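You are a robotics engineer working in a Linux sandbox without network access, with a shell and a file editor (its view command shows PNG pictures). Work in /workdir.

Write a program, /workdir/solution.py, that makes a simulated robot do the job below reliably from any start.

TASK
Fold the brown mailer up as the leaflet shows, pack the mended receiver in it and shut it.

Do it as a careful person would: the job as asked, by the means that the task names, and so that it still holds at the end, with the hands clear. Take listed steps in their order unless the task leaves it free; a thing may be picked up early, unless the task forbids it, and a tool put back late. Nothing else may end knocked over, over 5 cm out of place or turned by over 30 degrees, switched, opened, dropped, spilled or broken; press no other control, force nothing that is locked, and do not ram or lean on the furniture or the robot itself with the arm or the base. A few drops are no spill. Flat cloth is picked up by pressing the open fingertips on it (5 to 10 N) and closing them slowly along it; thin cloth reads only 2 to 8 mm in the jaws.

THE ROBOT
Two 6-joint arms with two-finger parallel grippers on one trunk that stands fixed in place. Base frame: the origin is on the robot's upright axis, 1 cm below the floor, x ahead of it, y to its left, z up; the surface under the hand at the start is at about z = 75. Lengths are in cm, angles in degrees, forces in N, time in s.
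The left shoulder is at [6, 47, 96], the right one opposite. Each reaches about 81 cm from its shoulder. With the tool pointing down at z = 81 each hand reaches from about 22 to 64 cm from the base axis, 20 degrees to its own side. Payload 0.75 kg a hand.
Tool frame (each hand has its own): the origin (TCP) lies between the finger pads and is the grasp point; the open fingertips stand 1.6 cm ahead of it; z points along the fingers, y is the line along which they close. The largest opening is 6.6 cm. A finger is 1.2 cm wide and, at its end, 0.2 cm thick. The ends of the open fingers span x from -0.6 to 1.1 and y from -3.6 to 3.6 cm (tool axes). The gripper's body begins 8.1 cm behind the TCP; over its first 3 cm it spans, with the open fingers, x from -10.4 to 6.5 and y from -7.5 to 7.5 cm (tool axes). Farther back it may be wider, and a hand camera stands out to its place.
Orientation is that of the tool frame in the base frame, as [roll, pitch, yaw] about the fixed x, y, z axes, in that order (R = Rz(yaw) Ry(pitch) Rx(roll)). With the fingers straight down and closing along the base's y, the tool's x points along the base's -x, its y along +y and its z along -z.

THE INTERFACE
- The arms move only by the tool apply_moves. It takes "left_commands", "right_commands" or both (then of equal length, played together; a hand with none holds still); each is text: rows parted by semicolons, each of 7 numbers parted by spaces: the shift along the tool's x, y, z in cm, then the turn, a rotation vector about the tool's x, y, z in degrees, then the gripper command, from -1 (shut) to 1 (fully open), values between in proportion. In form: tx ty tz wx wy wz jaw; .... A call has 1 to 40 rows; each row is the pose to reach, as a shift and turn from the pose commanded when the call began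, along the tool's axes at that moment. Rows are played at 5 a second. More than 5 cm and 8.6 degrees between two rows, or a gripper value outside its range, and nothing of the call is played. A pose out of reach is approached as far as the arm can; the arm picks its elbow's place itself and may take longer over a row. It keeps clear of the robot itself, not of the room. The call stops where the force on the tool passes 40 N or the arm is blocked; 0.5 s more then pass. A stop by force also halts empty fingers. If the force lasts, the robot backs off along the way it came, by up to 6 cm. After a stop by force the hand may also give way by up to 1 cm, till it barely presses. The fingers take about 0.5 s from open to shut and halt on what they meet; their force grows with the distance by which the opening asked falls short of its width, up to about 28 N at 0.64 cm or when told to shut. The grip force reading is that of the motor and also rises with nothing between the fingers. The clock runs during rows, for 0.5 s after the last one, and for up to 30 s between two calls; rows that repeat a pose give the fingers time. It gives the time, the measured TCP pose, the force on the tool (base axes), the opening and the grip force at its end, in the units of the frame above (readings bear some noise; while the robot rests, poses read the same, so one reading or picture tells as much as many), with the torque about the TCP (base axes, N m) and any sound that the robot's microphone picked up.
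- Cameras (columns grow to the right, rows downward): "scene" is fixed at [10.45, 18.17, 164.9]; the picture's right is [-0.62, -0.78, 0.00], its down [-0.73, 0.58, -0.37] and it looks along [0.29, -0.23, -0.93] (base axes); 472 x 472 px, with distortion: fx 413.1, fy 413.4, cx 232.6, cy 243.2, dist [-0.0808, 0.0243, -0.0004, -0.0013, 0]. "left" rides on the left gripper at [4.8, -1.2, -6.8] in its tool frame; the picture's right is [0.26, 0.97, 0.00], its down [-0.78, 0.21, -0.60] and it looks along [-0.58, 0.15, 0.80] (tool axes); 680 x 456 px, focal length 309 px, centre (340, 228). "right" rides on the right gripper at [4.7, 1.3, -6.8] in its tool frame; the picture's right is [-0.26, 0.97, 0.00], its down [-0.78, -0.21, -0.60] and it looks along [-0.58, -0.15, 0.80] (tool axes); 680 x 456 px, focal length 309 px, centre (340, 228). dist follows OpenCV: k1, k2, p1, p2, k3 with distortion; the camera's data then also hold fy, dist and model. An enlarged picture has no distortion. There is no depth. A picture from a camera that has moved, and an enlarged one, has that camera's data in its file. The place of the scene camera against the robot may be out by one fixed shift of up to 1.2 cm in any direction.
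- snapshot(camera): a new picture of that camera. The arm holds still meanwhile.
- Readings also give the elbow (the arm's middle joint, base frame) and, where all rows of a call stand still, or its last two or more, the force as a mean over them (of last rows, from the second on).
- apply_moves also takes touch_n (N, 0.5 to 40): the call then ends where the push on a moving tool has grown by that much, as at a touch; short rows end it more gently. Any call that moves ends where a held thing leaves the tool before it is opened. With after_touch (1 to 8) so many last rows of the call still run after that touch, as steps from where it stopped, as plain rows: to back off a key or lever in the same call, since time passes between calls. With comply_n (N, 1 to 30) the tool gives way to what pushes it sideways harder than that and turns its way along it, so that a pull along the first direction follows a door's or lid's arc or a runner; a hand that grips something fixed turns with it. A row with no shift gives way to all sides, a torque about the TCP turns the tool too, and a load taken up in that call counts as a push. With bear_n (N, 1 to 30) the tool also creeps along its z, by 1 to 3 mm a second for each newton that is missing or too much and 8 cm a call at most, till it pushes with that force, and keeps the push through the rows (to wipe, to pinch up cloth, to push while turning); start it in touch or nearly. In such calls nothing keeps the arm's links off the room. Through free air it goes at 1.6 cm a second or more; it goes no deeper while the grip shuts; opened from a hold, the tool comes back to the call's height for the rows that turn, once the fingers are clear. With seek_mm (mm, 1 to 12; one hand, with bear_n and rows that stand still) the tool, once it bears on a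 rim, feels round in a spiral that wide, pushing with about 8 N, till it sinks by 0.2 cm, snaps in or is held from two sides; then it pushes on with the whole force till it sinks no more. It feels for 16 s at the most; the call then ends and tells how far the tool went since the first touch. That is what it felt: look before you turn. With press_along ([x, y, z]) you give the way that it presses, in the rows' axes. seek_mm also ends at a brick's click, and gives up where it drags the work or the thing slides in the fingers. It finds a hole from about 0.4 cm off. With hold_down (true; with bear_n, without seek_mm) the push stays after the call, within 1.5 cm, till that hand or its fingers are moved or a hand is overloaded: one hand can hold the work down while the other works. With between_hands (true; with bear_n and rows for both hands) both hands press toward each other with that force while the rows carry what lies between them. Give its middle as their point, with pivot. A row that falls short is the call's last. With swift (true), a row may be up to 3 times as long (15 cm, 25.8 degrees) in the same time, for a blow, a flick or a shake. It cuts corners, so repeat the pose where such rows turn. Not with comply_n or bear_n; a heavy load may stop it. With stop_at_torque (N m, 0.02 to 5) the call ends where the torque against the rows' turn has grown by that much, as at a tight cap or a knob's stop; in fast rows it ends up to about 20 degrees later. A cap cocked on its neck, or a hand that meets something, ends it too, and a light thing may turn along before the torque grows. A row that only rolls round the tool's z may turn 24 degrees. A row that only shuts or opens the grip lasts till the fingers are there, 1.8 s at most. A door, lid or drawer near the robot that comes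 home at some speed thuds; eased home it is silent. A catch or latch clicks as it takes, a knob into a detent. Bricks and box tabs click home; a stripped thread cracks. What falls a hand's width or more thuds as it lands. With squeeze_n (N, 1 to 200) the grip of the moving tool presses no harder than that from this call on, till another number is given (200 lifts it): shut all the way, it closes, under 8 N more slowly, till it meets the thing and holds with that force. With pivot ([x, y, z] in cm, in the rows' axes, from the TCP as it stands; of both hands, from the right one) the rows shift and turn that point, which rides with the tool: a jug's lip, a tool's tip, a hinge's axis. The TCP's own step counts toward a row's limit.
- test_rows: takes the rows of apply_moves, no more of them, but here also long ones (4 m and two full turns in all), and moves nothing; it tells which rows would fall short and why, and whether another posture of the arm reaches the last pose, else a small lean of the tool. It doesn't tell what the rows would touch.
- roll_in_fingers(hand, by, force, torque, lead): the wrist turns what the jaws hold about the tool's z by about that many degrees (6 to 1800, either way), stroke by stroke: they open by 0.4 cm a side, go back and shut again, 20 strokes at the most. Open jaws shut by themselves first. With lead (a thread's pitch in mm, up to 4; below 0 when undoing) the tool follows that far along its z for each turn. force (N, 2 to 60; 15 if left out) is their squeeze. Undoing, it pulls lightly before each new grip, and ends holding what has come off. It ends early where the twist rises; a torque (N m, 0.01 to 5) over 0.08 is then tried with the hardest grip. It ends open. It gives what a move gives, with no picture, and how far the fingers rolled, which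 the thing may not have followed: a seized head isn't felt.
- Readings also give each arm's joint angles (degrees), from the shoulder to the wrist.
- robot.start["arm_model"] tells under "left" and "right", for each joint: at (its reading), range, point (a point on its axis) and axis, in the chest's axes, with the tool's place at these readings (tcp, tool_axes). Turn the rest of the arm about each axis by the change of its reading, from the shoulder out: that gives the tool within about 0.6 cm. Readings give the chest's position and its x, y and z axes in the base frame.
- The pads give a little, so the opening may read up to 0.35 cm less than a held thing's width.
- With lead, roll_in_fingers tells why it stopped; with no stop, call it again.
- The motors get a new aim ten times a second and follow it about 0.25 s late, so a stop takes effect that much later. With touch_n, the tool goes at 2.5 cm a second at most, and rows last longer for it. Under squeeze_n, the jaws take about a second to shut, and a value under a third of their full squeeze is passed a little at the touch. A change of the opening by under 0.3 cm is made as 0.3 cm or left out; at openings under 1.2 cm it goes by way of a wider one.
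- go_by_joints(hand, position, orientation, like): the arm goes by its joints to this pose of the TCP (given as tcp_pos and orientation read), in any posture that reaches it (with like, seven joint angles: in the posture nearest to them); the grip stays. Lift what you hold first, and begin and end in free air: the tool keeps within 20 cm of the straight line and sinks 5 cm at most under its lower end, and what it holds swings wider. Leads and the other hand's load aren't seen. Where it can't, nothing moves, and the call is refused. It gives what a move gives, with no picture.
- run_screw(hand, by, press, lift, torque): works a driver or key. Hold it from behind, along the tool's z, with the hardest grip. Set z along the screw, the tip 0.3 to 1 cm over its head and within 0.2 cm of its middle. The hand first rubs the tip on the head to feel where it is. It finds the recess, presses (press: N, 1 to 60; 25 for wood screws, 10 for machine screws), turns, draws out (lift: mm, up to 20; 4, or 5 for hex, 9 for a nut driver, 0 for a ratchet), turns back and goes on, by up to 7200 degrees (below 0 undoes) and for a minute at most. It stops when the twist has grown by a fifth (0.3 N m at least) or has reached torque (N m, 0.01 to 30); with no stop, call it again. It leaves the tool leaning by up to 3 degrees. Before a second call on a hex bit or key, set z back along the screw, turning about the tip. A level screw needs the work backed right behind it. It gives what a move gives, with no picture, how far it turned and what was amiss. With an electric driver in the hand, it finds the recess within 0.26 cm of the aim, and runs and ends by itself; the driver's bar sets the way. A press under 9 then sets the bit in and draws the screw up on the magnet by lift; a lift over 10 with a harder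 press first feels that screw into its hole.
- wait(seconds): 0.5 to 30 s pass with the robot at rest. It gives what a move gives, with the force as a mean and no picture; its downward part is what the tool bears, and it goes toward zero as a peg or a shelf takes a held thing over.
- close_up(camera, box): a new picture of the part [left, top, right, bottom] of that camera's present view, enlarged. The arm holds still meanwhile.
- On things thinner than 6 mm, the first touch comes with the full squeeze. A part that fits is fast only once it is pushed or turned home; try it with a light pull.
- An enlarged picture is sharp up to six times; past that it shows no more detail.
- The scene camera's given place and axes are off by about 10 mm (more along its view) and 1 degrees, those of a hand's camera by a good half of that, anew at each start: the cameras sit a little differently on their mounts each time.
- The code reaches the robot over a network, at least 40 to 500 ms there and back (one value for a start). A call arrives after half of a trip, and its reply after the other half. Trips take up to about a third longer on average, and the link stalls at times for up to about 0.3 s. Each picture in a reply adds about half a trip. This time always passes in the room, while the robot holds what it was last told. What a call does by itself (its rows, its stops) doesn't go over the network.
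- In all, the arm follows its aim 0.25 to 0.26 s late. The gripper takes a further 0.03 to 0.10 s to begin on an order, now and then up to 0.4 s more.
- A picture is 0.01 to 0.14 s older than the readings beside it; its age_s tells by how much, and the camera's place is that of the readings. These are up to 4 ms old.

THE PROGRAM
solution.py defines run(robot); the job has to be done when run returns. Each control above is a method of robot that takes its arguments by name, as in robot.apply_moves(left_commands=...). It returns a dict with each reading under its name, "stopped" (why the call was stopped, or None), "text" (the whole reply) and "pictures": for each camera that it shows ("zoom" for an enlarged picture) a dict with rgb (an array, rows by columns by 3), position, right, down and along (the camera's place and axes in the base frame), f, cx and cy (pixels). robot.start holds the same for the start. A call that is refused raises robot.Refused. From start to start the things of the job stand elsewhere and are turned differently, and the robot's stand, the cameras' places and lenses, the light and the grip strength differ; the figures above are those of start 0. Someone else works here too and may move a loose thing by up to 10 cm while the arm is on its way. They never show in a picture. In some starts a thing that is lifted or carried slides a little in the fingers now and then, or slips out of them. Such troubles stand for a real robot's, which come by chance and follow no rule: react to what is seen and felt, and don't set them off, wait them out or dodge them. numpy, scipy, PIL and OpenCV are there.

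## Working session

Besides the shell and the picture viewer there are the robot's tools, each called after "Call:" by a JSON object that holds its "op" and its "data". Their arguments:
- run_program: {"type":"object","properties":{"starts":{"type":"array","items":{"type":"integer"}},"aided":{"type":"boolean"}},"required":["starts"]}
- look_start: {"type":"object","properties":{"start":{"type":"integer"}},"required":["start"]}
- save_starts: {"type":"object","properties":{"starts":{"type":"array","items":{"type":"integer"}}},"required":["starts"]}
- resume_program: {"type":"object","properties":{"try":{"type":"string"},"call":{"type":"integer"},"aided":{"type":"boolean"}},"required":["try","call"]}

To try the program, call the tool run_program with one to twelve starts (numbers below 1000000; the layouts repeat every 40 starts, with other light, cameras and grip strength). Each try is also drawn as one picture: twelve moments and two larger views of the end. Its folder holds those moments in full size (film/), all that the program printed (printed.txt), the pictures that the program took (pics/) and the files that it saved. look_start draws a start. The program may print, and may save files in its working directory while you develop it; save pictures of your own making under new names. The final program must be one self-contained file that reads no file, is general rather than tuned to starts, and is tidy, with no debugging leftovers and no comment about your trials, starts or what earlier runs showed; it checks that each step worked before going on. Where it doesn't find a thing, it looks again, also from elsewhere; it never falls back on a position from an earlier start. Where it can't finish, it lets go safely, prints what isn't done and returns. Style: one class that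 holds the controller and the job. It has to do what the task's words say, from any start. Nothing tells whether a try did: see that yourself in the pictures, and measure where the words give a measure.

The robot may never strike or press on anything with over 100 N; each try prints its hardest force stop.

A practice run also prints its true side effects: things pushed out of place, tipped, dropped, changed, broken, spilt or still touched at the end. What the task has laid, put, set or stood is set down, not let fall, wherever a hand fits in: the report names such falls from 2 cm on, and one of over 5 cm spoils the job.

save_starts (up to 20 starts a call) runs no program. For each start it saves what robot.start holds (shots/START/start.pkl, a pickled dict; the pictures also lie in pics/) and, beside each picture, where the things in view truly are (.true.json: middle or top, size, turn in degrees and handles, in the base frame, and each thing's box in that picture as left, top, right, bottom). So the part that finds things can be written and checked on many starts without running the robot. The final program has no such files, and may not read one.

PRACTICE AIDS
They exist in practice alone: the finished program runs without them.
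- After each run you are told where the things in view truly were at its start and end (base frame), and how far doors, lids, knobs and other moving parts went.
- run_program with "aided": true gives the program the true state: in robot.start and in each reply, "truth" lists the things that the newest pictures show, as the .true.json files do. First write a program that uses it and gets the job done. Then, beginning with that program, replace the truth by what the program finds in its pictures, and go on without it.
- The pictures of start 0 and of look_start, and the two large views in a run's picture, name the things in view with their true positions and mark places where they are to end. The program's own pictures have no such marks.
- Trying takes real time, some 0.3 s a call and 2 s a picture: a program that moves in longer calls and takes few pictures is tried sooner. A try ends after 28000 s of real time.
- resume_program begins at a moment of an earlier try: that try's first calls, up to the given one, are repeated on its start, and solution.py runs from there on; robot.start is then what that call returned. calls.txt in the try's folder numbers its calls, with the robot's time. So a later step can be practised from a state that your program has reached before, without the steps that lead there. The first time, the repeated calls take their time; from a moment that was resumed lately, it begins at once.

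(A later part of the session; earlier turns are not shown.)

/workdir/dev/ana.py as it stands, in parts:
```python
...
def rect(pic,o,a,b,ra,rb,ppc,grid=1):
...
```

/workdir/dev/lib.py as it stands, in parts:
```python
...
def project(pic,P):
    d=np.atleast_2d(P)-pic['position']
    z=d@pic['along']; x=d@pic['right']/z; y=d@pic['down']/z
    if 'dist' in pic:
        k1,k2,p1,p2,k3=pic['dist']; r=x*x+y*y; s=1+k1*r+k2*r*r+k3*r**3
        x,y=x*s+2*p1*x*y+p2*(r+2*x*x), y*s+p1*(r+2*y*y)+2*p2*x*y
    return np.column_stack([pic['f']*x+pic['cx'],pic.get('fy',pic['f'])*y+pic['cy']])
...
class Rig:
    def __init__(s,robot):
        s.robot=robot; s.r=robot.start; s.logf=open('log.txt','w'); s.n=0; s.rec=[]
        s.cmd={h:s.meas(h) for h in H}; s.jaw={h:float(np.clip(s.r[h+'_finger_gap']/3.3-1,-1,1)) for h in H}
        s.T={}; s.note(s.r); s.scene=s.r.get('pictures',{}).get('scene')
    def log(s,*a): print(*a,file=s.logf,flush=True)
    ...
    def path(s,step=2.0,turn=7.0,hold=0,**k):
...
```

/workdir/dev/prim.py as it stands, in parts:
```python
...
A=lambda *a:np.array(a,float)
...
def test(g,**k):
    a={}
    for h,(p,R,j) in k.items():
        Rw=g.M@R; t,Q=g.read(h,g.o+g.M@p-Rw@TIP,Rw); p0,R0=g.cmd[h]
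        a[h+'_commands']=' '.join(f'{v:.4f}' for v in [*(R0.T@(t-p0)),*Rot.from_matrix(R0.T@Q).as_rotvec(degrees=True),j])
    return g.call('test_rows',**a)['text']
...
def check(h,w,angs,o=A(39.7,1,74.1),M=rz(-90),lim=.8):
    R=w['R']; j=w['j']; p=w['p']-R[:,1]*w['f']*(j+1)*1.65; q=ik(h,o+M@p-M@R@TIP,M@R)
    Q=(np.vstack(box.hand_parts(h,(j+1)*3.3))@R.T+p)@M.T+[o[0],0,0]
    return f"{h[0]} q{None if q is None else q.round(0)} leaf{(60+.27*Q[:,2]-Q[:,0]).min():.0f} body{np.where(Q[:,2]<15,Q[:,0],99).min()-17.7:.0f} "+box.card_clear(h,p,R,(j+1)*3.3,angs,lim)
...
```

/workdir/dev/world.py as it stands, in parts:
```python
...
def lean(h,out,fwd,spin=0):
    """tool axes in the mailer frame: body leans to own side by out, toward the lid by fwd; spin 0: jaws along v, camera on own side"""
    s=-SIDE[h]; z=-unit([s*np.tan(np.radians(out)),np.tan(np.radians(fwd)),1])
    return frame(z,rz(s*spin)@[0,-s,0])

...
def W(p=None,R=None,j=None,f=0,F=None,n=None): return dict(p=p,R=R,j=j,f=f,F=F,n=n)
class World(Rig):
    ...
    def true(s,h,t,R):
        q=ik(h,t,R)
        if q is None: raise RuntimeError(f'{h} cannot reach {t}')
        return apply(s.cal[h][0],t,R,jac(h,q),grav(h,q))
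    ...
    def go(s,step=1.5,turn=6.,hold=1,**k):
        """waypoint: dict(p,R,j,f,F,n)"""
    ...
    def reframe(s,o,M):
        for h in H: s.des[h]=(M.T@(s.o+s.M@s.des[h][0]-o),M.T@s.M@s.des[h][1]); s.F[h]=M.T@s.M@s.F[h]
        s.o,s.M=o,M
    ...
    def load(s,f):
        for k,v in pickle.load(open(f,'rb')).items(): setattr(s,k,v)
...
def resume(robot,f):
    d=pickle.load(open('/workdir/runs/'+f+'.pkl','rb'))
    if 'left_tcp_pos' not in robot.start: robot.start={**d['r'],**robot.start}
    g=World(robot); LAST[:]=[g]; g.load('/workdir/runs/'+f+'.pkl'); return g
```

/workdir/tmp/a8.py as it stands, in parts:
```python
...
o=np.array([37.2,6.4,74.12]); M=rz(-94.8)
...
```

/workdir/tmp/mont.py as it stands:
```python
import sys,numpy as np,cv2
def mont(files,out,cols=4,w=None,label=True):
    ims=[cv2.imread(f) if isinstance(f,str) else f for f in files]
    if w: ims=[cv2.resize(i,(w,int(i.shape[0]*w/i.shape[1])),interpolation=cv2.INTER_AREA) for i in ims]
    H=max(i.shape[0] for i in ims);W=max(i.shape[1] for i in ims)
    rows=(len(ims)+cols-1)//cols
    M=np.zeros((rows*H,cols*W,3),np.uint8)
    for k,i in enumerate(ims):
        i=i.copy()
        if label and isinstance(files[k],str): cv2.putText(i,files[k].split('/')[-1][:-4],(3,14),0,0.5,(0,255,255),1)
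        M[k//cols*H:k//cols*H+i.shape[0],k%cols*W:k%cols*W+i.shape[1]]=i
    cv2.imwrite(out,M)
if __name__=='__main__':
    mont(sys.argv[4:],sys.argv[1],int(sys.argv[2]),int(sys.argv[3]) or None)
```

Call:
{"op": "resume_program", "data": {"try": "089_start21", "call": 223, "aided": true}}

```text
start 21: the program ran to its end; ended at 673 s after 30 calls; force stops 0; side effects: none; picture: runs/091_start21/film.png
truly, at the start (base frame, cm): brown mailer middle [37.2, 6.4, 74.3], turned -95.0 degrees; mended receiver middle [53.9, -18.9, 75.3], turned -1.0 degrees; brown mailer inside top [37.6, 6.4, 74.4], turned -95.0 degrees; brown mailer left front ear middle [30.4, 17.2, 74.3], turned to -0.0 degrees (shut 90.0, open 0.0); brown mailer left outer wall middle [38.1, 17.4, 74.3], turned to -0.0 degrees (shut 90.0, open 0.0); brown mailer front wall middle [29.4, 7.1, 74.3], turned to 0.0 degrees (shut 90.0, open 0.0); brown mailer left wall top middle [38.4, 20.3, 74.3], turned to -0.0 degrees (shut 90.0, open 0.0); brown mailer left inner wall middle [38.6, 23.2, 74.3], turned to -0.0 degrees (shut 90.0, open 0.0); brown mailer left back ear middle [45.7, 15.9, 74.3], turned to 0.0 degrees (shut 90.0, open 0.0); brown mailer back wall middle [45.0, 5.7, 74.3], turned to -0.0 degrees (shut 90.0, open 0.0); brown mailer right front ear middle [28.7, -3.1, 74.3], turned to -0.0 degrees (shut 90.0, open 0.0); brown mailer right outer wall middle [36.3, -4.6, 74.3], turned to -0.0 degrees (shut 90.0, open 0.0); brown mailer right inner wall middle [35.8, -10.4, 74.3], turned to -0.0 degrees (shut 90.0, open 0.0); brown mailer right wall top middle [36.0, -7.5, 74.3], turned to -0.0 degrees (shut 90.0, open 0.0); brown mailer left lid wing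 middle [53.4, 14.2, 74.3], turned to 0.0 degrees (shut 90.0, open 0.0); brown mailer right back ear middle [44.0, -4.4, 74.3], turned to 0.0 degrees (shut 90.0, open 0.0)
truly, at the end (base frame, cm): brown mailer middle [38.3, -6.1, 74.3], turned -90.0 degrees; mended receiver middle [38.2, -6.4, 75.6], turned 89.0 degrees; brown mailer right wall top middle [38.2, -14.2, 79.6], turned to 82.7 degrees (shut 90.0, open 0.0); brown mailer left wall top middle [38.3, 1.9, 79.6], turned to 81.6 degrees (shut 90.0, open 0.0); brown mailer left outer wall middle [38.3, 2.2, 76.9], turned to 89.5 degrees (shut 90.0, open 0.0); brown mailer left front ear middle [35.3, 1.9, 76.8], turned to 89.4 degrees (shut 90.0, open 0.0); brown mailer right outer wall middle [38.2, -14.5, 76.9], turned to 89.5 degrees (shut 90.0, open 0.0); brown mailer left inner wall middle [38.3, 1.5, 77.1], turned to 97.6 degrees (shut 90.0, open 0.0); brown mailer right front ear middle [35.3, -14.1, 76.8], turned to 89.4 degrees (shut 90.0, open 0.0); brown mailer left lid wing middle [38.3, 1.1, 77.4], turned to 88.8 degrees (shut 90.0, open 0.0); brown mailer right inner wall middle [38.2, -13.8, 77.1], turned to 96.4 degrees (shut 90.0, open 0.0); brown mailer right lid wing middle [38.3, -13.4, 77.4], turned to 88.8 degrees (shut 90.0, open 0.0); brown mailer right back ear middle [41.1, -14.2, 76.7], turned to 89.4 degrees (shut 90.0, open 0.0); racing wheel middle [29.7, -37.6, 77.7], turned -4.0 degrees; brown mailer lid middle [38.3, -6.1, 79.3], turned to 91.3 degrees (shut 90.0, open 0.0); brown mailer front wall middle [33.1, -6.1, 76.9], turned to 89.1 degrees (shut 90.0, open 0.0)
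truly, parts that move: brown mailer left front ear turns from 90 (shut) to 0 (open) degrees: -0 at the start, -0 to 89.4 on the way, 89.4 at the end; brown mailer left outer wall turns from 90 (shut) to 0 (open) degrees: -0 at the start, -0 to 89.5 on the way, 89.5 at the end; brown mailer front wall turns from 90 (shut) to 0 (open) degrees: 0 at the start, 0 to 90.2 on the way, 89.1 at the end; brown mailer left wall top turns from 90 (shut) to 0 (open) degrees: -0 at the start, -0 to 81.6 on the way, 81.6 at the end; brown mailer left inner wall turns from 90 (shut) to 0 (open) degrees: -0 at the start, -0 to 97.6 on the way, 97.6 at the end; brown mailer left back ear turns from 90 (shut) to 0 (open) degrees: 0 at the start, 0 to 0 on the way, 0 at the end; brown mailer back wall turns from 90 (shut) to 0 (open) degrees: -0 at the start, -0 to 91.5 on the way, 91.4 at the end; brown mailer right front ear turns from 90 (shut) to 0 (open) degrees: -0 at the start, -0 to 89.4 on the way, 89.4 at the end
```

```bash
cd /workdir && N=6 ./show 3 340
```

```text
runs/091_start21
233 moved L[-20. -3. 10.] e[-0. -0. -0.] F[1. 0.5 -5.5] R[17.5 -1.3 14.1] e[0.1 -0.2 0.1] F[-1.3 1.4 -0.9] rfe=89 rbe=89 LO=90 LT=82 LI=98 RO=90 RT=83 RI=96 lw=86 rw=78 tk=51 | [38.1, -5.9, 74.3] -89.0 t0
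235 ready L[-20. -2.8 10. ] e[-0. 0. -0.] F[1.1 0.6 -5.6] R[0.5 4.9 17.4] e[-0. -0. -0.] F[0.1 -0.1 -4.2] FW=90 BW=89 rbe=89 LO=90 LT=82 LI=98 RO=90 RT=83 RI=96 LID=5 lw=86 rw=78 tk=51 | [38.1, -5.9, 74.3] -89.0 t0
(6, 65) B3.1,0.3 A-0.1,2.9 gap5.73 0.8 [0. -0. -0.1] LID=10 tk=61 | [38.1, -5.9, 74.3] -89.0 t0
(8, 95) B3.0,0.2 A2.4,1.8 gap5.17 1.1 [0.1 -0.2 -0.5] LID=14 tk=98 | [38.1, -5.9, 74.3] -89.0 t0
(16, 118) B3.2,0.3 A3.9,1.0 gap4.66 0.9 [-0. -0.4 -0.4] LID=22 tk=120 | [38.3, -5.9, 74.3] -89.0 t0
(20, 120) B3.6,0.3 A3.2,-0.2 gap3.63 3.6 [-0. -0. 0.3] LID=17 tk=118 | [38.1, -5.9, 74.3] -90.0 t0
240 l L[-20. -2.8 10. ] e[-0. 0. -0.] F[0.8 0.3 -5.5] R[0.5 1.3 12.3] e[-0. -0. 0.3] F[0.5 -0.4 -3.6] FW=90 BW=91 rfe=89 rbe=89 LT=82 LI=98 RO=90 RT=83 RI=96 LID=17 lw=86 rw=78 tk=118 | [38.1, -5.9, 74.3] -90.0 t0
(32, 120) B3.7,0.4 A3.1,-0.3 gap3.56 1.8 [0.1 0.1 0.5] LID=26 tk=120 | [38.1, -5.9, 74.3] -90.0 t0
(45, 120) B3.7,0.4 A3.1,-0.2 gap3.56 2.2 [0.1 -0. 0.6] LID=39 tk=121 | [38.0, -6.0, 74.3] -90.0 t0
(58, 120) B3.5,0.5 A3.1,-0.2 gap3.58 2.7 [-0.1 -0.1 0.4] LID=54 tk=120 | [38.3, -5.8, 74.3] -90.0 t0
(68, 120) B3.2,0.4 A3.0,-0.1 gap3.79 1.4 [-0. -0.3 -0.1] LID=69 tk=112 | [38.6, -5.9, 74.3] -90.0 t0
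245 l L[-20. -2.8 10. ] e[-0. 0. -0.] F[0.8 0.3 -5.5] R[0.5 -2.4 6.8] e[-0. -0.3 -0.1] F[-0.6 1.1 -4.4] FW=90 BW=91 rfe=89 LO=90 LT=82 LI=98 RO=90 RT=83 RI=96 LID=69 lw=88 rw=88 tk=112 | [38.6, -5.9, 74.3] -90.0 t0
72 B3.1,0.5 A2.9,-0.1 gap4.12 0.2 [0.1 0.1 0.1] LID=70 tk=103 | [38.5, -6.0, 74.3] -90.0 t0
80 B2.5,2.1 A3.2,-0.0 gap5.66 1.6 [0.2 0.1 -0.2] LID=81 tk=97 | [38.4, -6.1, 74.3] -90.0 t0
90 B0.9,2.3 A3.2,-0.0 gap5.64 0.3 [0.3 0. -0.3] LID=91 tk=88 | [38.2, -6.2, 74.3] -90.0 t0
249 shut L[-20. -2.8 10. ] e[-0. 0. -0.] F[0.8 0.3 -5.5] R[0.8 -4.2 4.8] e[0.3 0. -0.3] F[-1.1 0.5 -9.4] FW=89 BW=91 rfe=89 LO=90 LT=82 LI=98 RO=90 RT=83 RI=96 LID=91 lw=89 rw=89 tk=88 | [38.2, -6.2, 74.3] -90.0 t0
251 free L[-20. -2.8 10. ] e[-0. 0. -0.] F[0.8 0.3 -5.5] R[17.9 -2.2 14. ] e[-0.1 -0.2 0. ] F[0.6 -0.2 0.5] lfe=89 rfe=89 rbe=89 LO=90 LT=82 LI=98 RO=90 RT=83 RI=96 lw=89 rw=89 | [38.3, -6.1, 74.3] -90.0 t0
253 later L[-20. -2.8 10. ] e[-0. -0. -0.] F[0.8 0.3 -5.6] R[17.9 -2.2 14. ] e[-0.1 -0.2 0. ] F[0.6 -0.2 0.5] lfe=89 rfe=89 rbe=89 LO=90 LT=82 LI=98 RO=90 RT=83 RI=96 lw=89 rw=89 | [38.3, -6.1, 74.3] -90.0 t0
```

View /workdir/tmp/a.png

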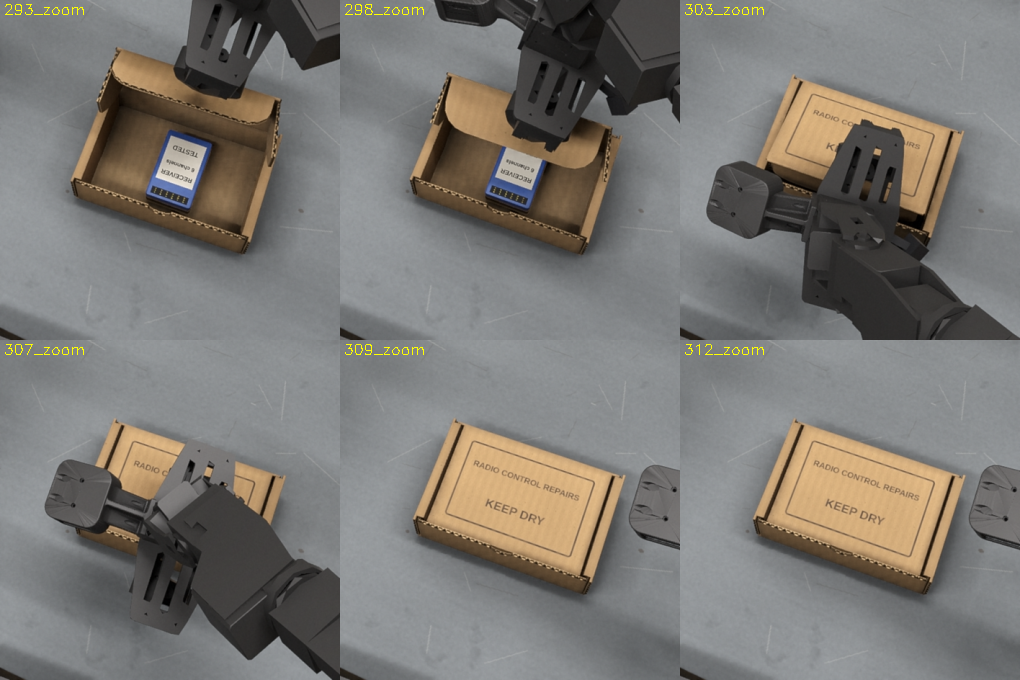

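```bash
cd /workdir && cp solution.py dev/exp_close.py && ls shots/3 shots/3/pics && python3 - <<'E'
import sys,json,glob,pickle; sys.path.insert(0,'tmp'); sys.path.insert(0,'dev')
from mont import mont
import cv2,numpy as np
ims=[]
for n in range(40):
    im=cv2.imread(f'shots/{n}/pics/000_scene.png'); im=cv2.resize(im,(200,200),interpolation=cv2.INTER_AREA); cv2.putText(im,str(n),(3,16),0,.6,(0,255,255),2); ims.append(im)
    T={}
    for f in glob.glob(f'shots/{n}/pics/*.true.json'):
        d=json.load(open(f)); d=d if isinstance(d,list) else d.get('things',d)
        for t in d: T[t['name']]=t
    s=pickle.load(open(f'shots/{n}/start.pkl','rb')); p=s['pictures']['scene']
    f=lambda k:(*[round(v) for v in T[k]['centre'][:2]],round(T[k]['yaw'])) if k in T else None
    print(n,'M',f('brown mailer'),'R',f('mended receiver'),'Lf',f('leaflet'),'cam',p['position'].round().astype(int),round(p['f']),p['rgb'].shape[:2])
mont(ims,'tmp/a.png',8)
E
```

```text
shots/3:
pics
start.pkl

shots/3/pics:
000_left.json
000_left.png
000_left.true.json
000_right.json
000_right.png
000_right.true.json
000_scene.json
000_scene.png
000_scene.true.json
0 M (34, 9, -118) R (32, -18, -156) Lf None cam [ 10  18 165] 413 (472, 472)
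1 M (33, 17, -103) R (38, -10, -24) Lf None cam [  4   4 199] 589 (472, 472)
2 M (37, 8, -57) R (48, -16, 80) Lf None cam [ 17 -16 160] 484 (472, 472)
3 M (39, 11, -74) R (47, -15, -118) Lf None cam [ 29 -54 139] 470 (472, 472)
4 M (30, 3, -70) R (50, -10, 65) Lf None cam [  2   1 166] 513 (472, 472)
5 M (28, 12, -106) R (29, -19, -109) Lf (67, 22, -86) cam [  1  -2 170] 518 (472, 472)
6 M (29, 14, -82) R (31, -17, -53) Lf None cam [ 12   6 169] 467 (472, 472)
7 M (30, 12, -104) R (39, -11, 130) Lf None cam [ -1   1 199] 589 (472, 472)
8 M (39, 22, -102) R (49, -2, -32) Lf None cam [  9 -22 180] 349 (472, 472)
9 M (30, 20, -97) R (34, -11, 122) Lf None cam [  8  19 165] 446 (472, 472)
10 M (37, 10, -122) R (35, -17, -38) Lf None cam [ -6   5 194] 589 (472, 472)
11 M (38, 14, -102) R (32, -14, 98) Lf None cam [ 19 -12 165] 424 (472, 472)
12 M (32, 9, -74) R (49, -4, -76) Lf None cam [ 12  -4 167] 506 (472, 472)
13 M (38, 6, -82) R (49, -18, -140) Lf None cam [ 13 -29 195] 589 (472, 472)
14 M (31, 15, -91) R (40, -16, -59) Lf None cam [ 20  16 170] 433 (472, 472)
15 M (38, 10, -113) R (52, -14, -25) Lf None cam [ 25 -22 166] 480 (472, 472)
16 M (31, -7, -116) R (36, -33, 63) Lf None cam [-46 -92 207] 589 (472, 472)
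17 M (37, 1, -65) R (35, -26, 86) Lf None cam [ 17 -18 166] 406 (472, 472)
18 M (27, 6, -82) R (33, -17, 178) Lf None cam [ 12   0 171] 469 (472, 472)
19 M (38, 9, -98) R (50, -17, 173) Lf None cam [ 29 -23 162] 417 (472, 472)
20 M (40, 9, -82) R (57, -18, 123) Lf None cam [ 26  -4 168] 501 (472, 472)
21 M (37, 6, -95) R (54, -19, -1) Lf None cam [ 11 -12 163] 557 (472, 472)
22 M (30, -6, -72) R (43, -19, -158) Lf None cam [ 14  -6 168] 476 (472, 472)
23 M (31, 9, -84) R (52, -12, 33) Lf None cam [  0 -24 195] 589 (472, 472)
24 M (29, 14, -60) R (45, -18, 67) Lf None cam [-23 -68 218] 589 (472, 472)
25 M (29, 11, -73) R (38, -13, 56) Lf None cam [ 13  34 163] 464 (472, 472)
26 M (32, -5, -94) R (54, -22, -122) Lf None cam [ 22  77 170] 583 (472, 472)
27 M (31, 7, -76) R (44, -12, 113) Lf None cam [ 25  15 173] 462 (472, 472)
28 M (38, 5, -106) R (51, -25, 62) Lf None cam [ 10 -38 154] 448 (472, 472)
29 M (33, 12, -85) R (43, -8, -123) Lf None cam [  8   6 167] 536 (472, 472)
30 M (38, 14, -116) R (42, -16, -172) Lf None cam [ 19   2 164] 491 (472, 472)
31 M (34, 15, -105) R (46, -10, 73) Lf None cam [  8   3 163] 515 (472, 472)
32 M (36, 15, -65) R (38, -20, 55) Lf None cam [ 23  -2 169] 417 (472, 472)
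33 M (30, 5, -77) R (52, -8, -150) Lf None cam [ 27 -10 169] 448 (472, 472)
34 M (34, 19, -91) R (46, -6, -15) Lf None cam [ 11  25 162] 484 (472, 472)
35 M (30, 10, -104) R (44, -16, 59) Lf None cam [ 17  -9 166] 489 (472, 472)
36 M (33, -5, -61) R (31, -33, 8) Lf None cam [ 20 -17 172] 395 (472, 472)
37 M (36, 16, -114) R (44, -10, 179) Lf None cam [ 21  16 165] 447 (472, 472)
38 M (30, 5, -62) R (53, -17, -106) Lf None cam [ 20 -23 164] 419 (472, 472)
39 M (35, 13, -62) R (32, -17, 46) Lf None cam [ 15 -13 167] 406 (472, 472)
```

View /workdir/tmp/a.png

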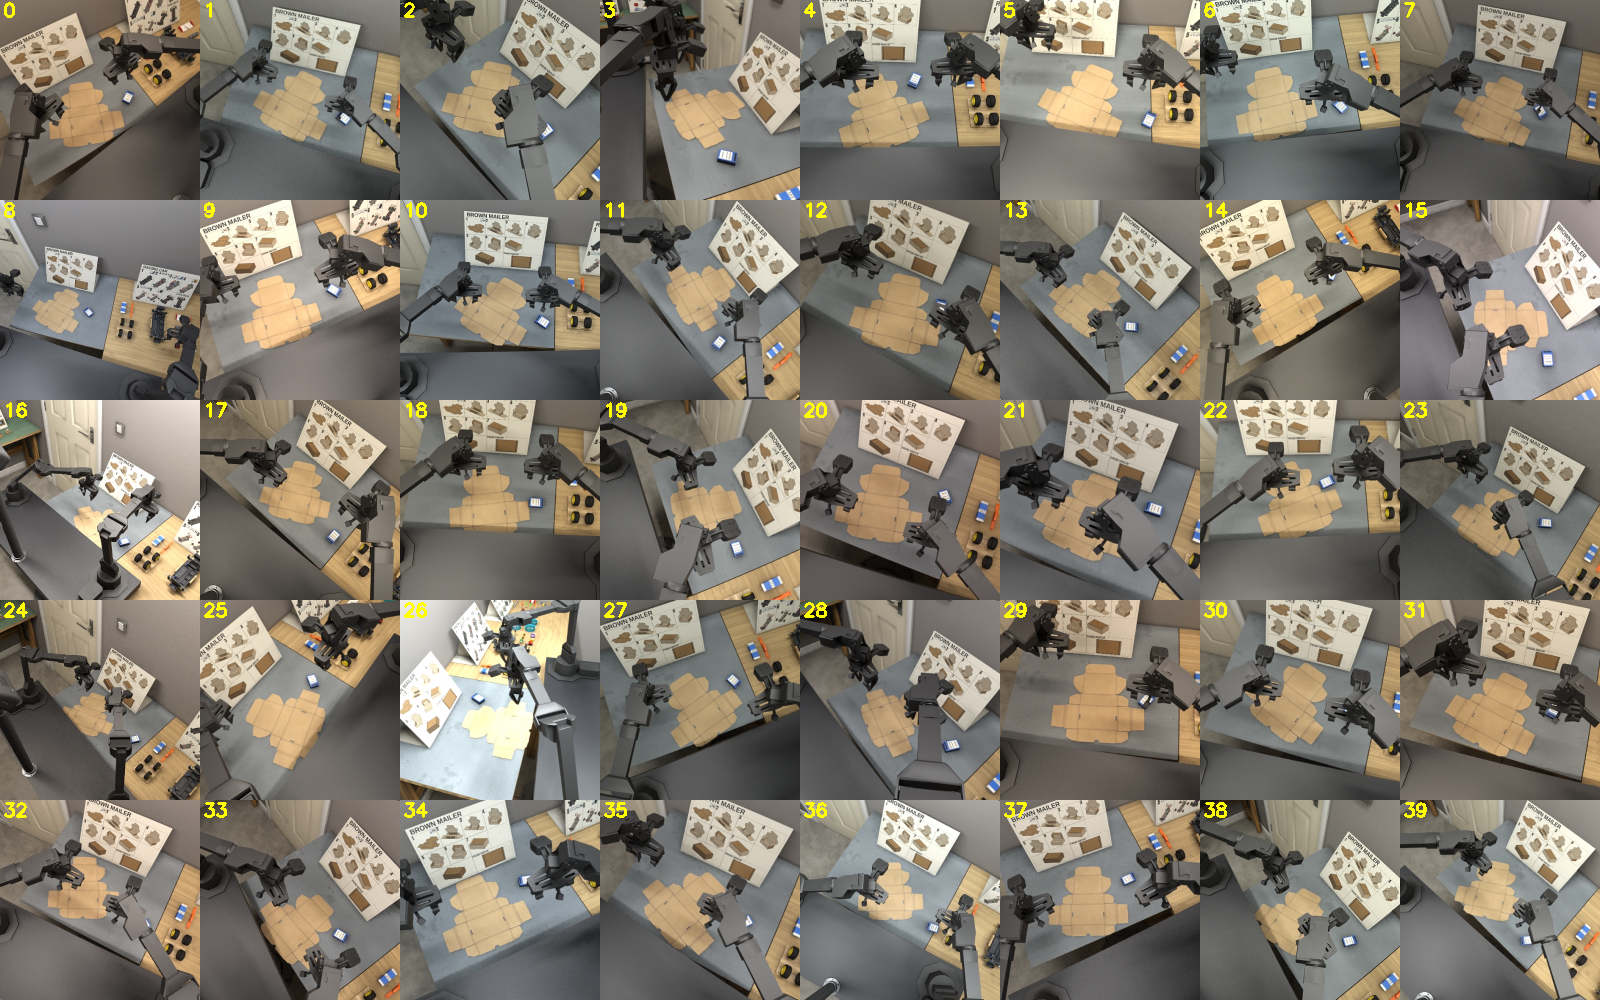

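```bash
cd /workdir && python3 - <<'E'
import sys; sys.path.insert(0,'dev')
from ana import *
ims=[]
for n in (8,9,34,1,14,5,31,37,16,22,26,36):
    p=load(f'shots/{n}/pics/000_scene.png')
    im=rect(p,np.array([0,0,74.]),np.array([0,-1.,0]),np.array([1.,0,0]),(-50,50),(10,80),3.8,10); cv2.putText(im,str(n),(30,40),0,.8,(0,255,255),2); ims.append(im)
mont(ims,'tmp/a.png',4)
import collections
for n in range(40):
    T=[]
    for f in glob.glob(f'shots/{n}/pics/*.true.json'):
        d=json.load(open(f)); d=d if isinstance(d,list) else d.get('things',d)
        T+=[(t['name'],*[round(v) for v in t['centre'][:2]],t.get('yaw')) for t in d if 'mailer' not in t['name'] and 'receiver' not in t['name'] and 'centre' in t]
    if T: print(n,sorted(set(T),key=lambda t:-t[2])[:2])
E
```

```text
4 [('racing wheel', 31, -37, -1.0), ('racing wheel', 39, -37, -1.0)]
5 [('leaflet', 67, 22, -86.0), ('racing wheel', 41, -28, 6.0)]
8 [('racing wheel', 48, -36, -176.0), ('racing wheel', 40, -36, -176.0)]
10 [('racing wheel', 34, -32, -7.0)]
11 [('racing wheel', 38, -35, -5.0)]
12 [('racing wheel', 33, -31, 5.0)]
15 [('racing wheel', 37, -36, -1.0)]
16 [('racing wheel', 40, -48, -3.0), ('racing wheel', 32, -48, -3.0)]
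17 [('racing wheel', 40, -42, -4.0)]
20 [('racing wheel', 34, -35, -5.0)]
26 [('racing wheel', 33, -47, -5.0), ('racing wheel', 41, -48, -5.0)]
36 [('car battery', 50, -45, -93.0), ('racing wheel', 37, -45, -3.0)]
```

View /workdir/tmp/a.png

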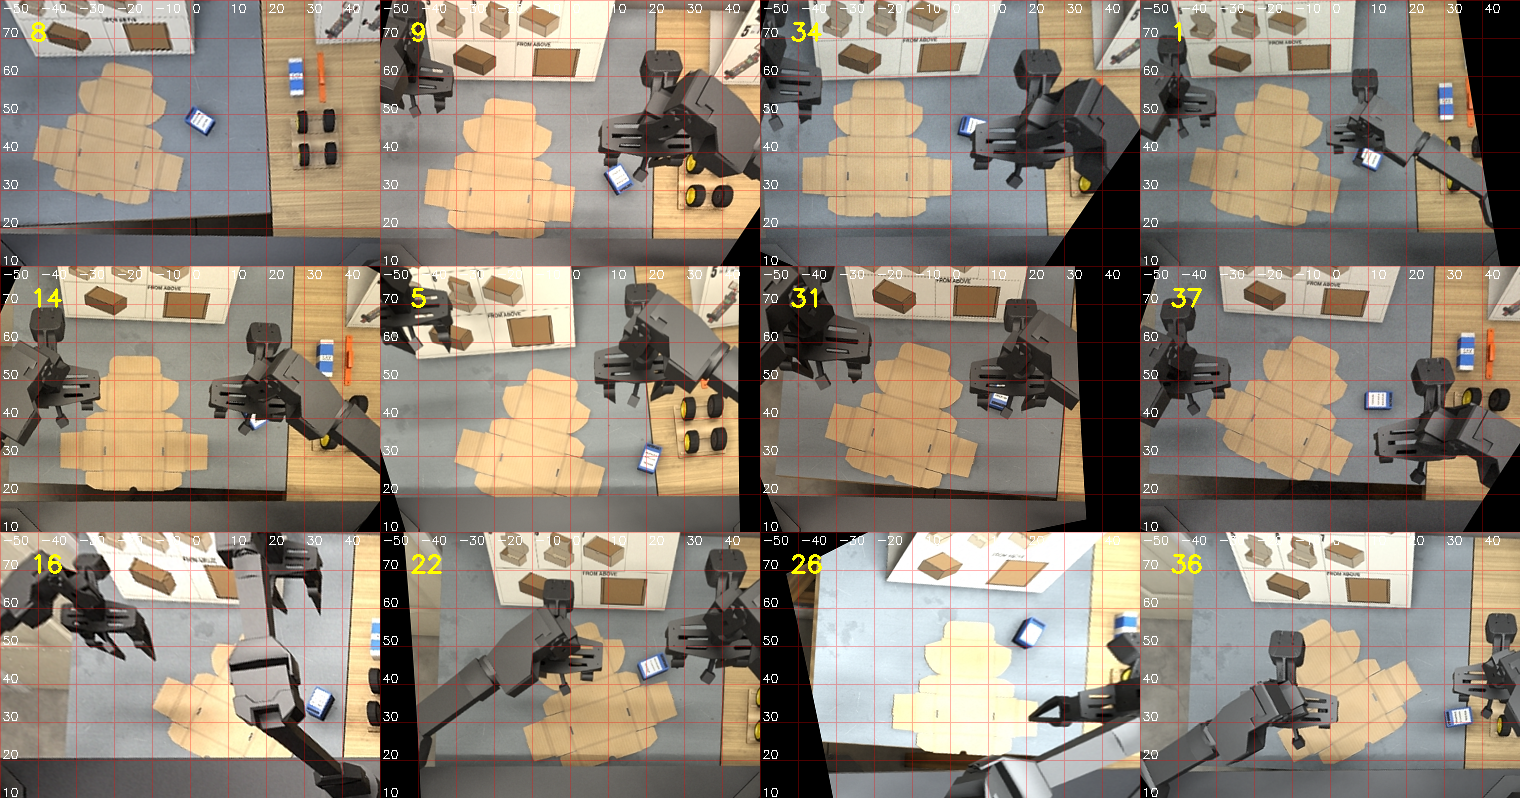

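```bash
cd /workdir && grep -l calibrate runs/*/solution.py | head; grep -l "cal21" tmp/*.py; cat tmp/c1.py | head -30; for r in runs/00[4-9]*  runs/01[0-2]*; do echo $r $(ls $r/pics | wc -l); done; python3 - <<'E'
import sys; sys.path.insert(0,'dev')
from ana import *
ims=[]
for n in range(0,40,1):
    im=cv2.imread(f'shots/{n}/pics/000_{"left" if n%2 else "right"}.png'); im=cv2.resize(im,(190,127),interpolation=cv2.INTER_AREA); cv2.putText(im,str(n),(3,16),0,.6,(0,255,255),2); ims.append(im)
mont(ims,'tmp/a.png',8)
E
```

```text
tmp/a8.py
import sys; sys.path.insert(0,'/workdir/dev')
from search import *
an=dict(BW=88,FW=88,lw=25,rfe=80,rbe=80,LO=90,LT=80,LI=10)
for u in (2,3):
  search('right',[(A(u,0,.4),-.5,0,an)],range(15,46,5),range(-25,1,5),range(-180,181,30),5,skip=['base'],other=(A(-7.1,-2.3,4.3),lean('left',0,0,90),6.6)); print()
for R in (lean('left',18,0,90),lean('left',18,0,80),lean('left',18,-5,90),lean('left',0,0,90),lean('left',0,-10,90)):
  print(check('left',W(A(-18,-2.3,.3),R,0),{},lim=-9),check('left',W(A(-4,-2.3,6),R,0),{},lim=-9))
runs/004_start34 16
runs/005_start21 76
runs/006_start21 34
runs/007_start21 6
runs/008_start21 32
runs/009_start21 32
runs/010_start21 32
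runs/011_start21 10
runs/012_start21 12
```

View /workdir/tmp/a.png

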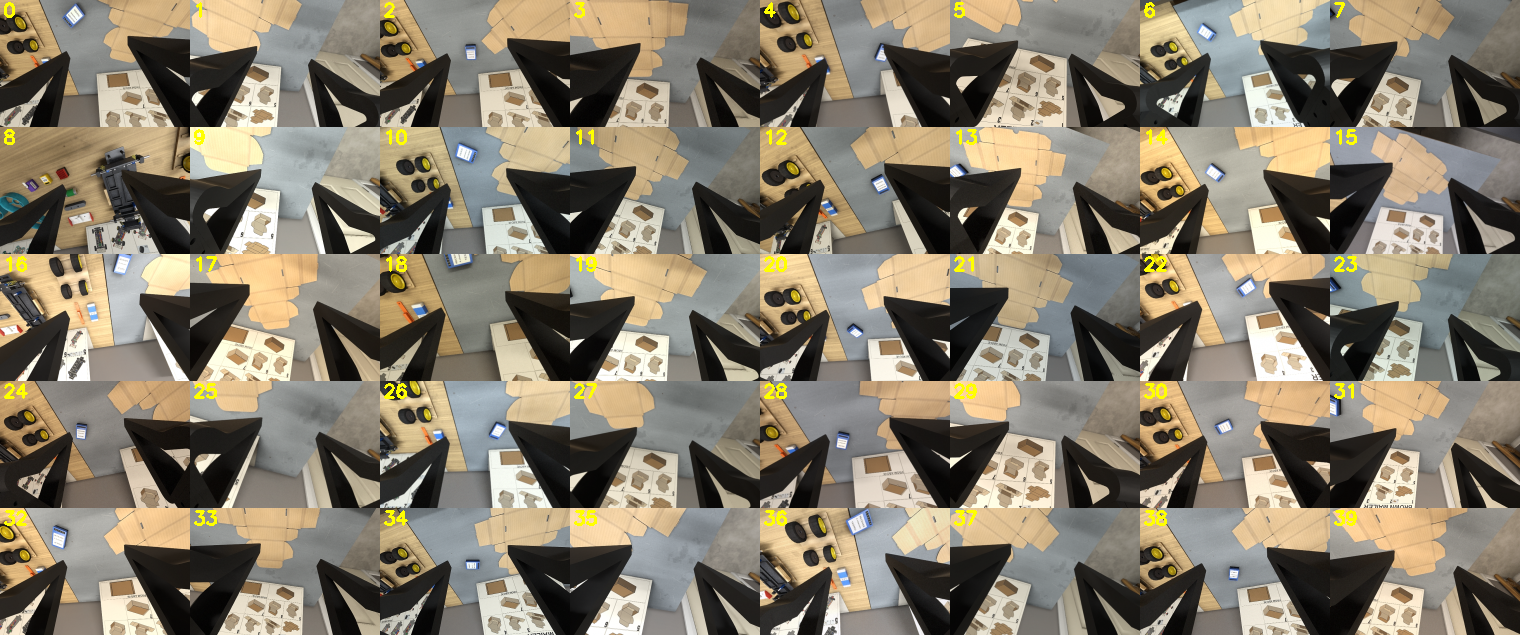

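```bash
cd /workdir && cat runs/005_start21/solution.py | head -30; cat tmp/a8.py; python3 -c "
import pickle,numpy as np
np.set_printoptions(precision=2,suppress=True,linewidth=200)
c=pickle.load(open('dev/cal21.pkl','rb'))
for h in c: print(c[h][0])
s=pickle.load(open('shots/5/start.pkl','rb')); print([k for k in s]); print({k:v for k,v in s['pictures']['left'].items() if k!='rgb'})
for n in range(0,40,3):
    s=pickle.load(open(f'shots/{n}/start.pkl','rb')); print(n,s['left_tcp_pos'],s['right_tcp_pos'],[(s['pictures'][h]['f'],s['pictures'][h]['cx'],'dist' in s['pictures'][h]) for h in ('left','right')])
"
cat > solution.py <<'E'
import sys; sys.path.insert(0,'/workdir/dev')
from job import *
@guarded
def run(robot):
    g=resume(robot,'020_start21/state10'); h='left'; d=-V
    g.go(left=W(A(-8,-4,5),lean(h,0,0)))
    for j in (.4,1):
      for t in (-10,-14,-18):
        for x in np.arange(38,30,-.5):
            g.reframe(A(x,3,g.o[2]),rz(-90)); R=rv(np.cross(d,Z),t)@lean(h,0,0); f=np.sign(R[:,1]@d)
            p=A(-2.2,-10.85,.15)-R[:,1]*f*(j+1)*1.65
            s=test(g,left=(p,R,j))
            if 'short' in s: break
        g.log(j,t,x,s[:200],check(h,W(p,R,j),{},g.o,g.M,-9))
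E
```

```text
import sys; sys.path.insert(0,'/workdir/dev')
from lib import *
def run(robot):
    g=Rig(robot); o,M=g.truth_frame(); W=lambda *p:o+M@np.array(p,float)
    park={'left':(np.array([36,35,104.]),DOWN,1),'right':(np.array([38,-32,104.]),DOWN,1)}
    g.path(**park)
    g.snap('scene')
    for p in [(0,7,0)]: g.zoom(W(*p),24)
    for p in [(-12,-3,0),(12,-3,0),(0,-3,0),(-10,9,0),(10,9,0),(-6,19,0),(6,19,0)]: g.zoom(W(*p),10)
    c=g.scene['position']; P=np.array([38,0,110.]); d=unit(P-c)
    z=unit(np.array([0,1,0])-d*d[1])
    for y,j in ((d,-1),(np.cross(z,d),-1),(np.cross(z,d),1)):
        R=frame(z,y)
        if j==-1 and y is d: R=frame(z,-y)
        g.path(right=(P,R,j),hold=3); g.zoom(P-z*6,10); g.zoom(P-z*2,5)
    g.path(right=park['right'])
    for h,sg in (('left',1),('right',-1)):
        for p,yaw,tilt,j in [((30,8,100),0,0,1),((30,8,92),0,0,1),((30,14,88),-40,0,1),((34,22,86),-80,0,1),((34,22,86),-80,0,-1),((34,22,90),-80,30,1),((34,22,84),-60,40,1),((30,12,84),-20,25,1),((42,22,88),-120,20,1),((30,8,92),0,0,1)]:
            R=rz(sg*yaw)@rv([0,1,0],-tilt)@DOWN
            p=np.array(p)*[1,sg,1]+[0,3,0]
            g.path(**{h:(p,R,j)},hold=2); g.snap(h)
            g.log(h,g.n,(g.meas(h)[0]-p).round(2),Rot.from_matrix(g.meas(h)[1]@R.T).as_rotvec(degrees=True).round(1),g.force(h),g.r[h+'_joint angles'])
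        g.path(**{h:park[h]})
    g.save()
import sys; sys.path.insert(0,'/workdir/dev')
from ana import *
from world import *
P=pics('runs/005_start21')
o=np.array([37.2,6.4,74.12]); M=rz(-94.8)
cal={h:calibrate(h,[(p,p['rec']['r']) for p in P if p['rec']['cam']==h and p['rec']['jaw'][h]>.9],o,M) for h in H}
pickle.dump(cal,open('dev/cal21.pkl','wb'))
[ 0.09  0.97 -1.01 -0.55  1.38 -0.31 -0.04  0.12 -0.05 -0.09  0.09  0.05 -0.   -0.04  0.11 -0.15  0.14  0.01]
[ 0.8  -0.19 -0.43 -1.3  -0.84  2.41 -0.01  0.04  0.    0.01  0.13  0.6  -0.    0.01  0.17 -0.14  0.11 -0.  ]
['stopped', 'text', 'clock', 'left_tcp_pos', 'left_orientation', 'left_contact_force', 'left_torque', 'left_finger_gap', 'left_grip_force', 'left_joint angles', 'left_elbow', 'right_tcp_pos', 'right_orientation', 'right_contact_force', 'right_torque', 'right_finger_gap', 'right_grip_force', 'right_joint angles', 'right_elbow', 'chest position', 'chest axes', 'pictures', 'arm_model']
{'position': array([ 39.18,  26.24, 106.45]), 'right': array([-0.26,  0.97,  0.01]), 'down': array([0.78, 0.2 , 0.59]), 'along': array([ 0.57,  0.16, -0.81]), 'f': 308.8, 'cx': 340.0, 'cy': 228.0, 'age_s': 0.022}
0 [35.45, 21.99, 103.83] [33.78, -9.96, 103.74] [(308.8, 340.0, False), (308.8, 340.0, False)]
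3 [34.85, 22.97, 98.73] [27.76, -7.93, 105.11] [(308.8, 340.0, False), (308.8, 340.0, False)]
6 [43.31, 29.22, 101.3] [28.44, -4.96, 106.55] [(308.8, 340.0, False), (308.8, 340.0, False)]
9 [42.99, 35.62, 96.34] [28.72, -2.49, 104.91] [(308.8, 340.0, False), (308.8, 340.0, False)]
12 [37.84, 24.91, 99.81] [33.82, -9.66, 97.49] [(308.8, 340.0, False), (308.8, 340.0, False)]
15 [26.41, 11.79, 107.14] [26.58, -11.14, 107.91] [(308.8, 340.0, False), (308.8, 340.0, False)]
18 [39.27, 13.74, 97.37] [39.05, -14.48, 97.06] [(308.8, 340.0, False), (308.8, 340.0, False)]
21 [32.93, 12.64, 102.31] [27.24, -9.36, 106.57] [(308.8, 340.0, False), (308.8, 340.0, False)]
24 [30.99, 16.97, 106.49] [34.28, -8.09, 102.21] [(308.8, 340.0, False), (308.8, 340.0, False)]
27 [43.39, 26.08, 99.3] [26.83, -10.71, 106.33] [(308.8, 340.0, False), (308.8, 340.0, False)]
30 [37.12, 19.05, 99.31] [33.79, -9.81, 102.2] [(308.8, 340.0, False), (308.8, 340.0, False)]
33 [31.5, 16.0, 105.09] [32.15, -14.53, 101.96] [(308.8, 340.0, False), (308.8, 340.0, False)]
36 [28.79, 0.21, 104.72] [33.51, -35.1, 96.79] [(308.8, 340.0, False), (308.8, 340.0, False)]
39 [36.86, 19.56, 99.81] [33.17, -11.85, 98.2] [(308.8, 340.0, False), (308.8, 340.0, False)]
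```

Call:
{"op": "resume_program", "data": {"try": "020_start21", "call": 10, "aided": true}}

```text
start 21: the program ran to its end; ended at 28 s after 41 calls; force stops 0; side effects: none; picture: runs/092_start21/film.png
truly, at the start (base frame, cm): brown mailer middle [37.2, 6.4, 74.3], turned -95.0 degrees; mended receiver middle [53.9, -18.9, 75.3], turned -1.0 degrees; brown mailer inside top [37.6, 6.4, 74.4], turned -95.0 degrees; brown mailer left front ear middle [30.4, 17.2, 74.3], turned to -0.0 degrees (shut 90.0, open 0.0); brown mailer left outer wall middle [38.1, 17.4, 74.3], turned to -0.0 degrees (shut 90.0, open 0.0); brown mailer front wall middle [29.4, 7.1, 74.3], turned to 0.0 degrees (shut 90.0, open 0.0); brown mailer left wall top middle [38.4, 20.3, 74.3], turned to -0.0 degrees (shut 90.0, open 0.0); brown mailer left inner wall middle [38.6, 23.2, 74.3], turned to -0.0 degrees (shut 90.0, open 0.0); brown mailer left back ear middle [45.7, 15.9, 74.3], turned to 0.0 degrees (shut 90.0, open 0.0); brown mailer back wall middle [45.0, 5.7, 74.3], turned to -0.0 degrees (shut 90.0, open 0.0); brown mailer right front ear middle [28.7, -3.1, 74.3], turned to -0.0 degrees (shut 90.0, open 0.0); brown mailer right outer wall middle [36.3, -4.6, 74.3], turned to -0.0 degrees (shut 90.0, open 0.0); brown mailer right inner wall middle [35.8, -10.4, 74.3], turned to -0.0 degrees (shut 90.0, open 0.0); brown mailer right wall top middle [36.0, -7.5, 74.3], turned to -0.0 degrees (shut 90.0, open 0.0); brown mailer left lid wing middle [53.4, 14.2, 74.3], turned to 0.0 degrees (shut 90.0, open 0.0); brown mailer right back ear middle [44.0, -4.4, 74.3], turned to 0.0 degrees (shut 90.0, open 0.0)
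truly, at the end (base frame, cm): brown mailer middle [35.8, 0.7, 74.3], turned -90.0 degrees; mended receiver middle [53.9, -18.9, 75.3], turned -1.0 degrees; brown mailer inside top [36.2, 0.7, 74.4], turned -90.0 degrees; brown mailer left front ear middle [28.2, 10.9, 74.3], turned to 0.0 degrees (shut 90.0, open 0.0); brown mailer left outer wall middle [35.8, 11.7, 74.3], turned to -0.0 degrees (shut 90.0, open 0.0); brown mailer right wall top middle [35.8, -13.3, 74.3], turned to 0.6 degrees (shut 90.0, open 0.0); brown mailer right outer wall middle [35.8, -10.3, 74.3], turned to -0.0 degrees (shut 90.0, open 0.0); brown mailer right inner wall middle [35.8, -16.2, 74.3], turned to 0.0 degrees (shut 90.0, open 0.0); brown mailer front wall middle [28.0, 0.7, 74.3], turned to 0.0 degrees (shut 90.0, open 0.0); brown mailer left wall top middle [35.8, 14.7, 74.3], turned to 0.3 degrees (shut 90.0, open 0.0); brown mailer right front ear middle [28.1, -9.5, 74.3], turned to 0.0 degrees (shut 90.0, open 0.0); brown mailer left inner wall middle [35.8, 17.6, 74.3], turned to -0.0 degrees (shut 90.0, open 0.0); brown mailer right back ear middle [43.5, -9.5, 74.3], turned to 0.0 degrees (shut 90.0, open 0.0); brown mailer left back ear middle [43.5, 10.9, 74.3], turned to 0.0 degrees (shut 90.0, open 0.0); brown mailer back wall middle [43.6, 0.7, 74.3], turned to 0.0 degrees (shut 90.0, open 0.0); brown mailer right lid wing middle [51.3, -8.4, 74.3], turned to 0.0 degrees (shut 90.0, open 0.0)
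truly, parts that move: brown mailer left front ear turns from 90 (shut) to 0 (open) degrees: -0 at the start, -0 to -0 on the way, 0 at the end; brown mailer left outer wall turns from 90 (shut) to 0 (open) degrees: -0 at the start, -0 to -0 on the way, -0 at the end; brown mailer front wall turns from 90 (shut) to 0 (open) degrees: 0 at the start, 0 to 0 on the way, 0 at the end; brown mailer left wall top turns from 90 (shut) to 0 (open) degrees: -0 at the start, -0 to 0.3 on the way, 0.3 at the end; brown mailer left inner wall turns from 90 (shut) to 0 (open) degrees: -0 at the start, -0 to -0 on the way, -0 at the end; brown mailer left back ear turns from 90 (shut) to 0 (open) degrees: 0 at the start, 0 to 0 on the way, 0 at the end; brown mailer back wall turns from 90 (shut) to 0 (open) degrees: -0 at the start, -0 to -0 on the way, 0 at the end; brown mailer right front ear turns from 90 (shut) to 0 (open) degrees: -0 at the start, -0 to -0 on the way, 0 at the end
```

```bash
cd /workdir && cat runs/092*/log.txt runs/092*/printed.txt
```

```text
0.4 -10 35.0 left hand would fall short: row 1 (row 1: the arm would meet the robot's body; short by 0.6 cm and 1.0 degrees; no clear posture reaches the last pose from here; it does with the tool turned by [0.0,  l q[ 68.  38.  95. -13.  45. -12.] leaf31 body-1 
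0.4 -14 35.5 left hand would fall short: row 1 (row 1: the arm would meet the robot's body; short by 0.8 cm and 1.0 degrees; no clear posture reaches the last pose from here; it does with the tool turned by [0.0,  l q[ 70.  37.  96. -19.  44.  -7.] leaf31 body-1 
0.4 -18 36.5 left hand would fall short: row 1 (row 1: the arm would meet the robot's body; short by 0.6 cm and 1.0 degrees; no clear posture reaches the last pose from here; it does with the tool turned by [0.0,  l q[ 70.  38.  96. -25.  43.  -2.] leaf30 body-1 
1 -10 34.0 left hand would fall short: row 1 (row 1: the arm would meet the robot's body; short by 0.6 cm and 1.0 degrees; no clear posture reaches the last pose from here; it does with the tool turned by [0.0,  l q[ 68.  37.  95. -13.  45. -12.] leaf31 body-1 
1 -14 34.5 left hand would fall short: row 1 (row 1: the arm would meet the robot's body; short by 0.7 cm and 1.0 degrees; no clear posture reaches the last pose from here; it does with the tool turned by [0.0,  l q[ 70.  37.  96. -19.  44.  -7.] leaf30 body-1 
1 -18 35.5 left hand would fall short: row 1 (row 1: the arm would meet the robot's body; short by 0.5 cm and 1.0 degrees; no clear posture reaches the last pose from here; it does with the tool turned by [0.0,  l q[ 70.  37.  96. -25.  43.  -2.] leaf29 body-1 
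```

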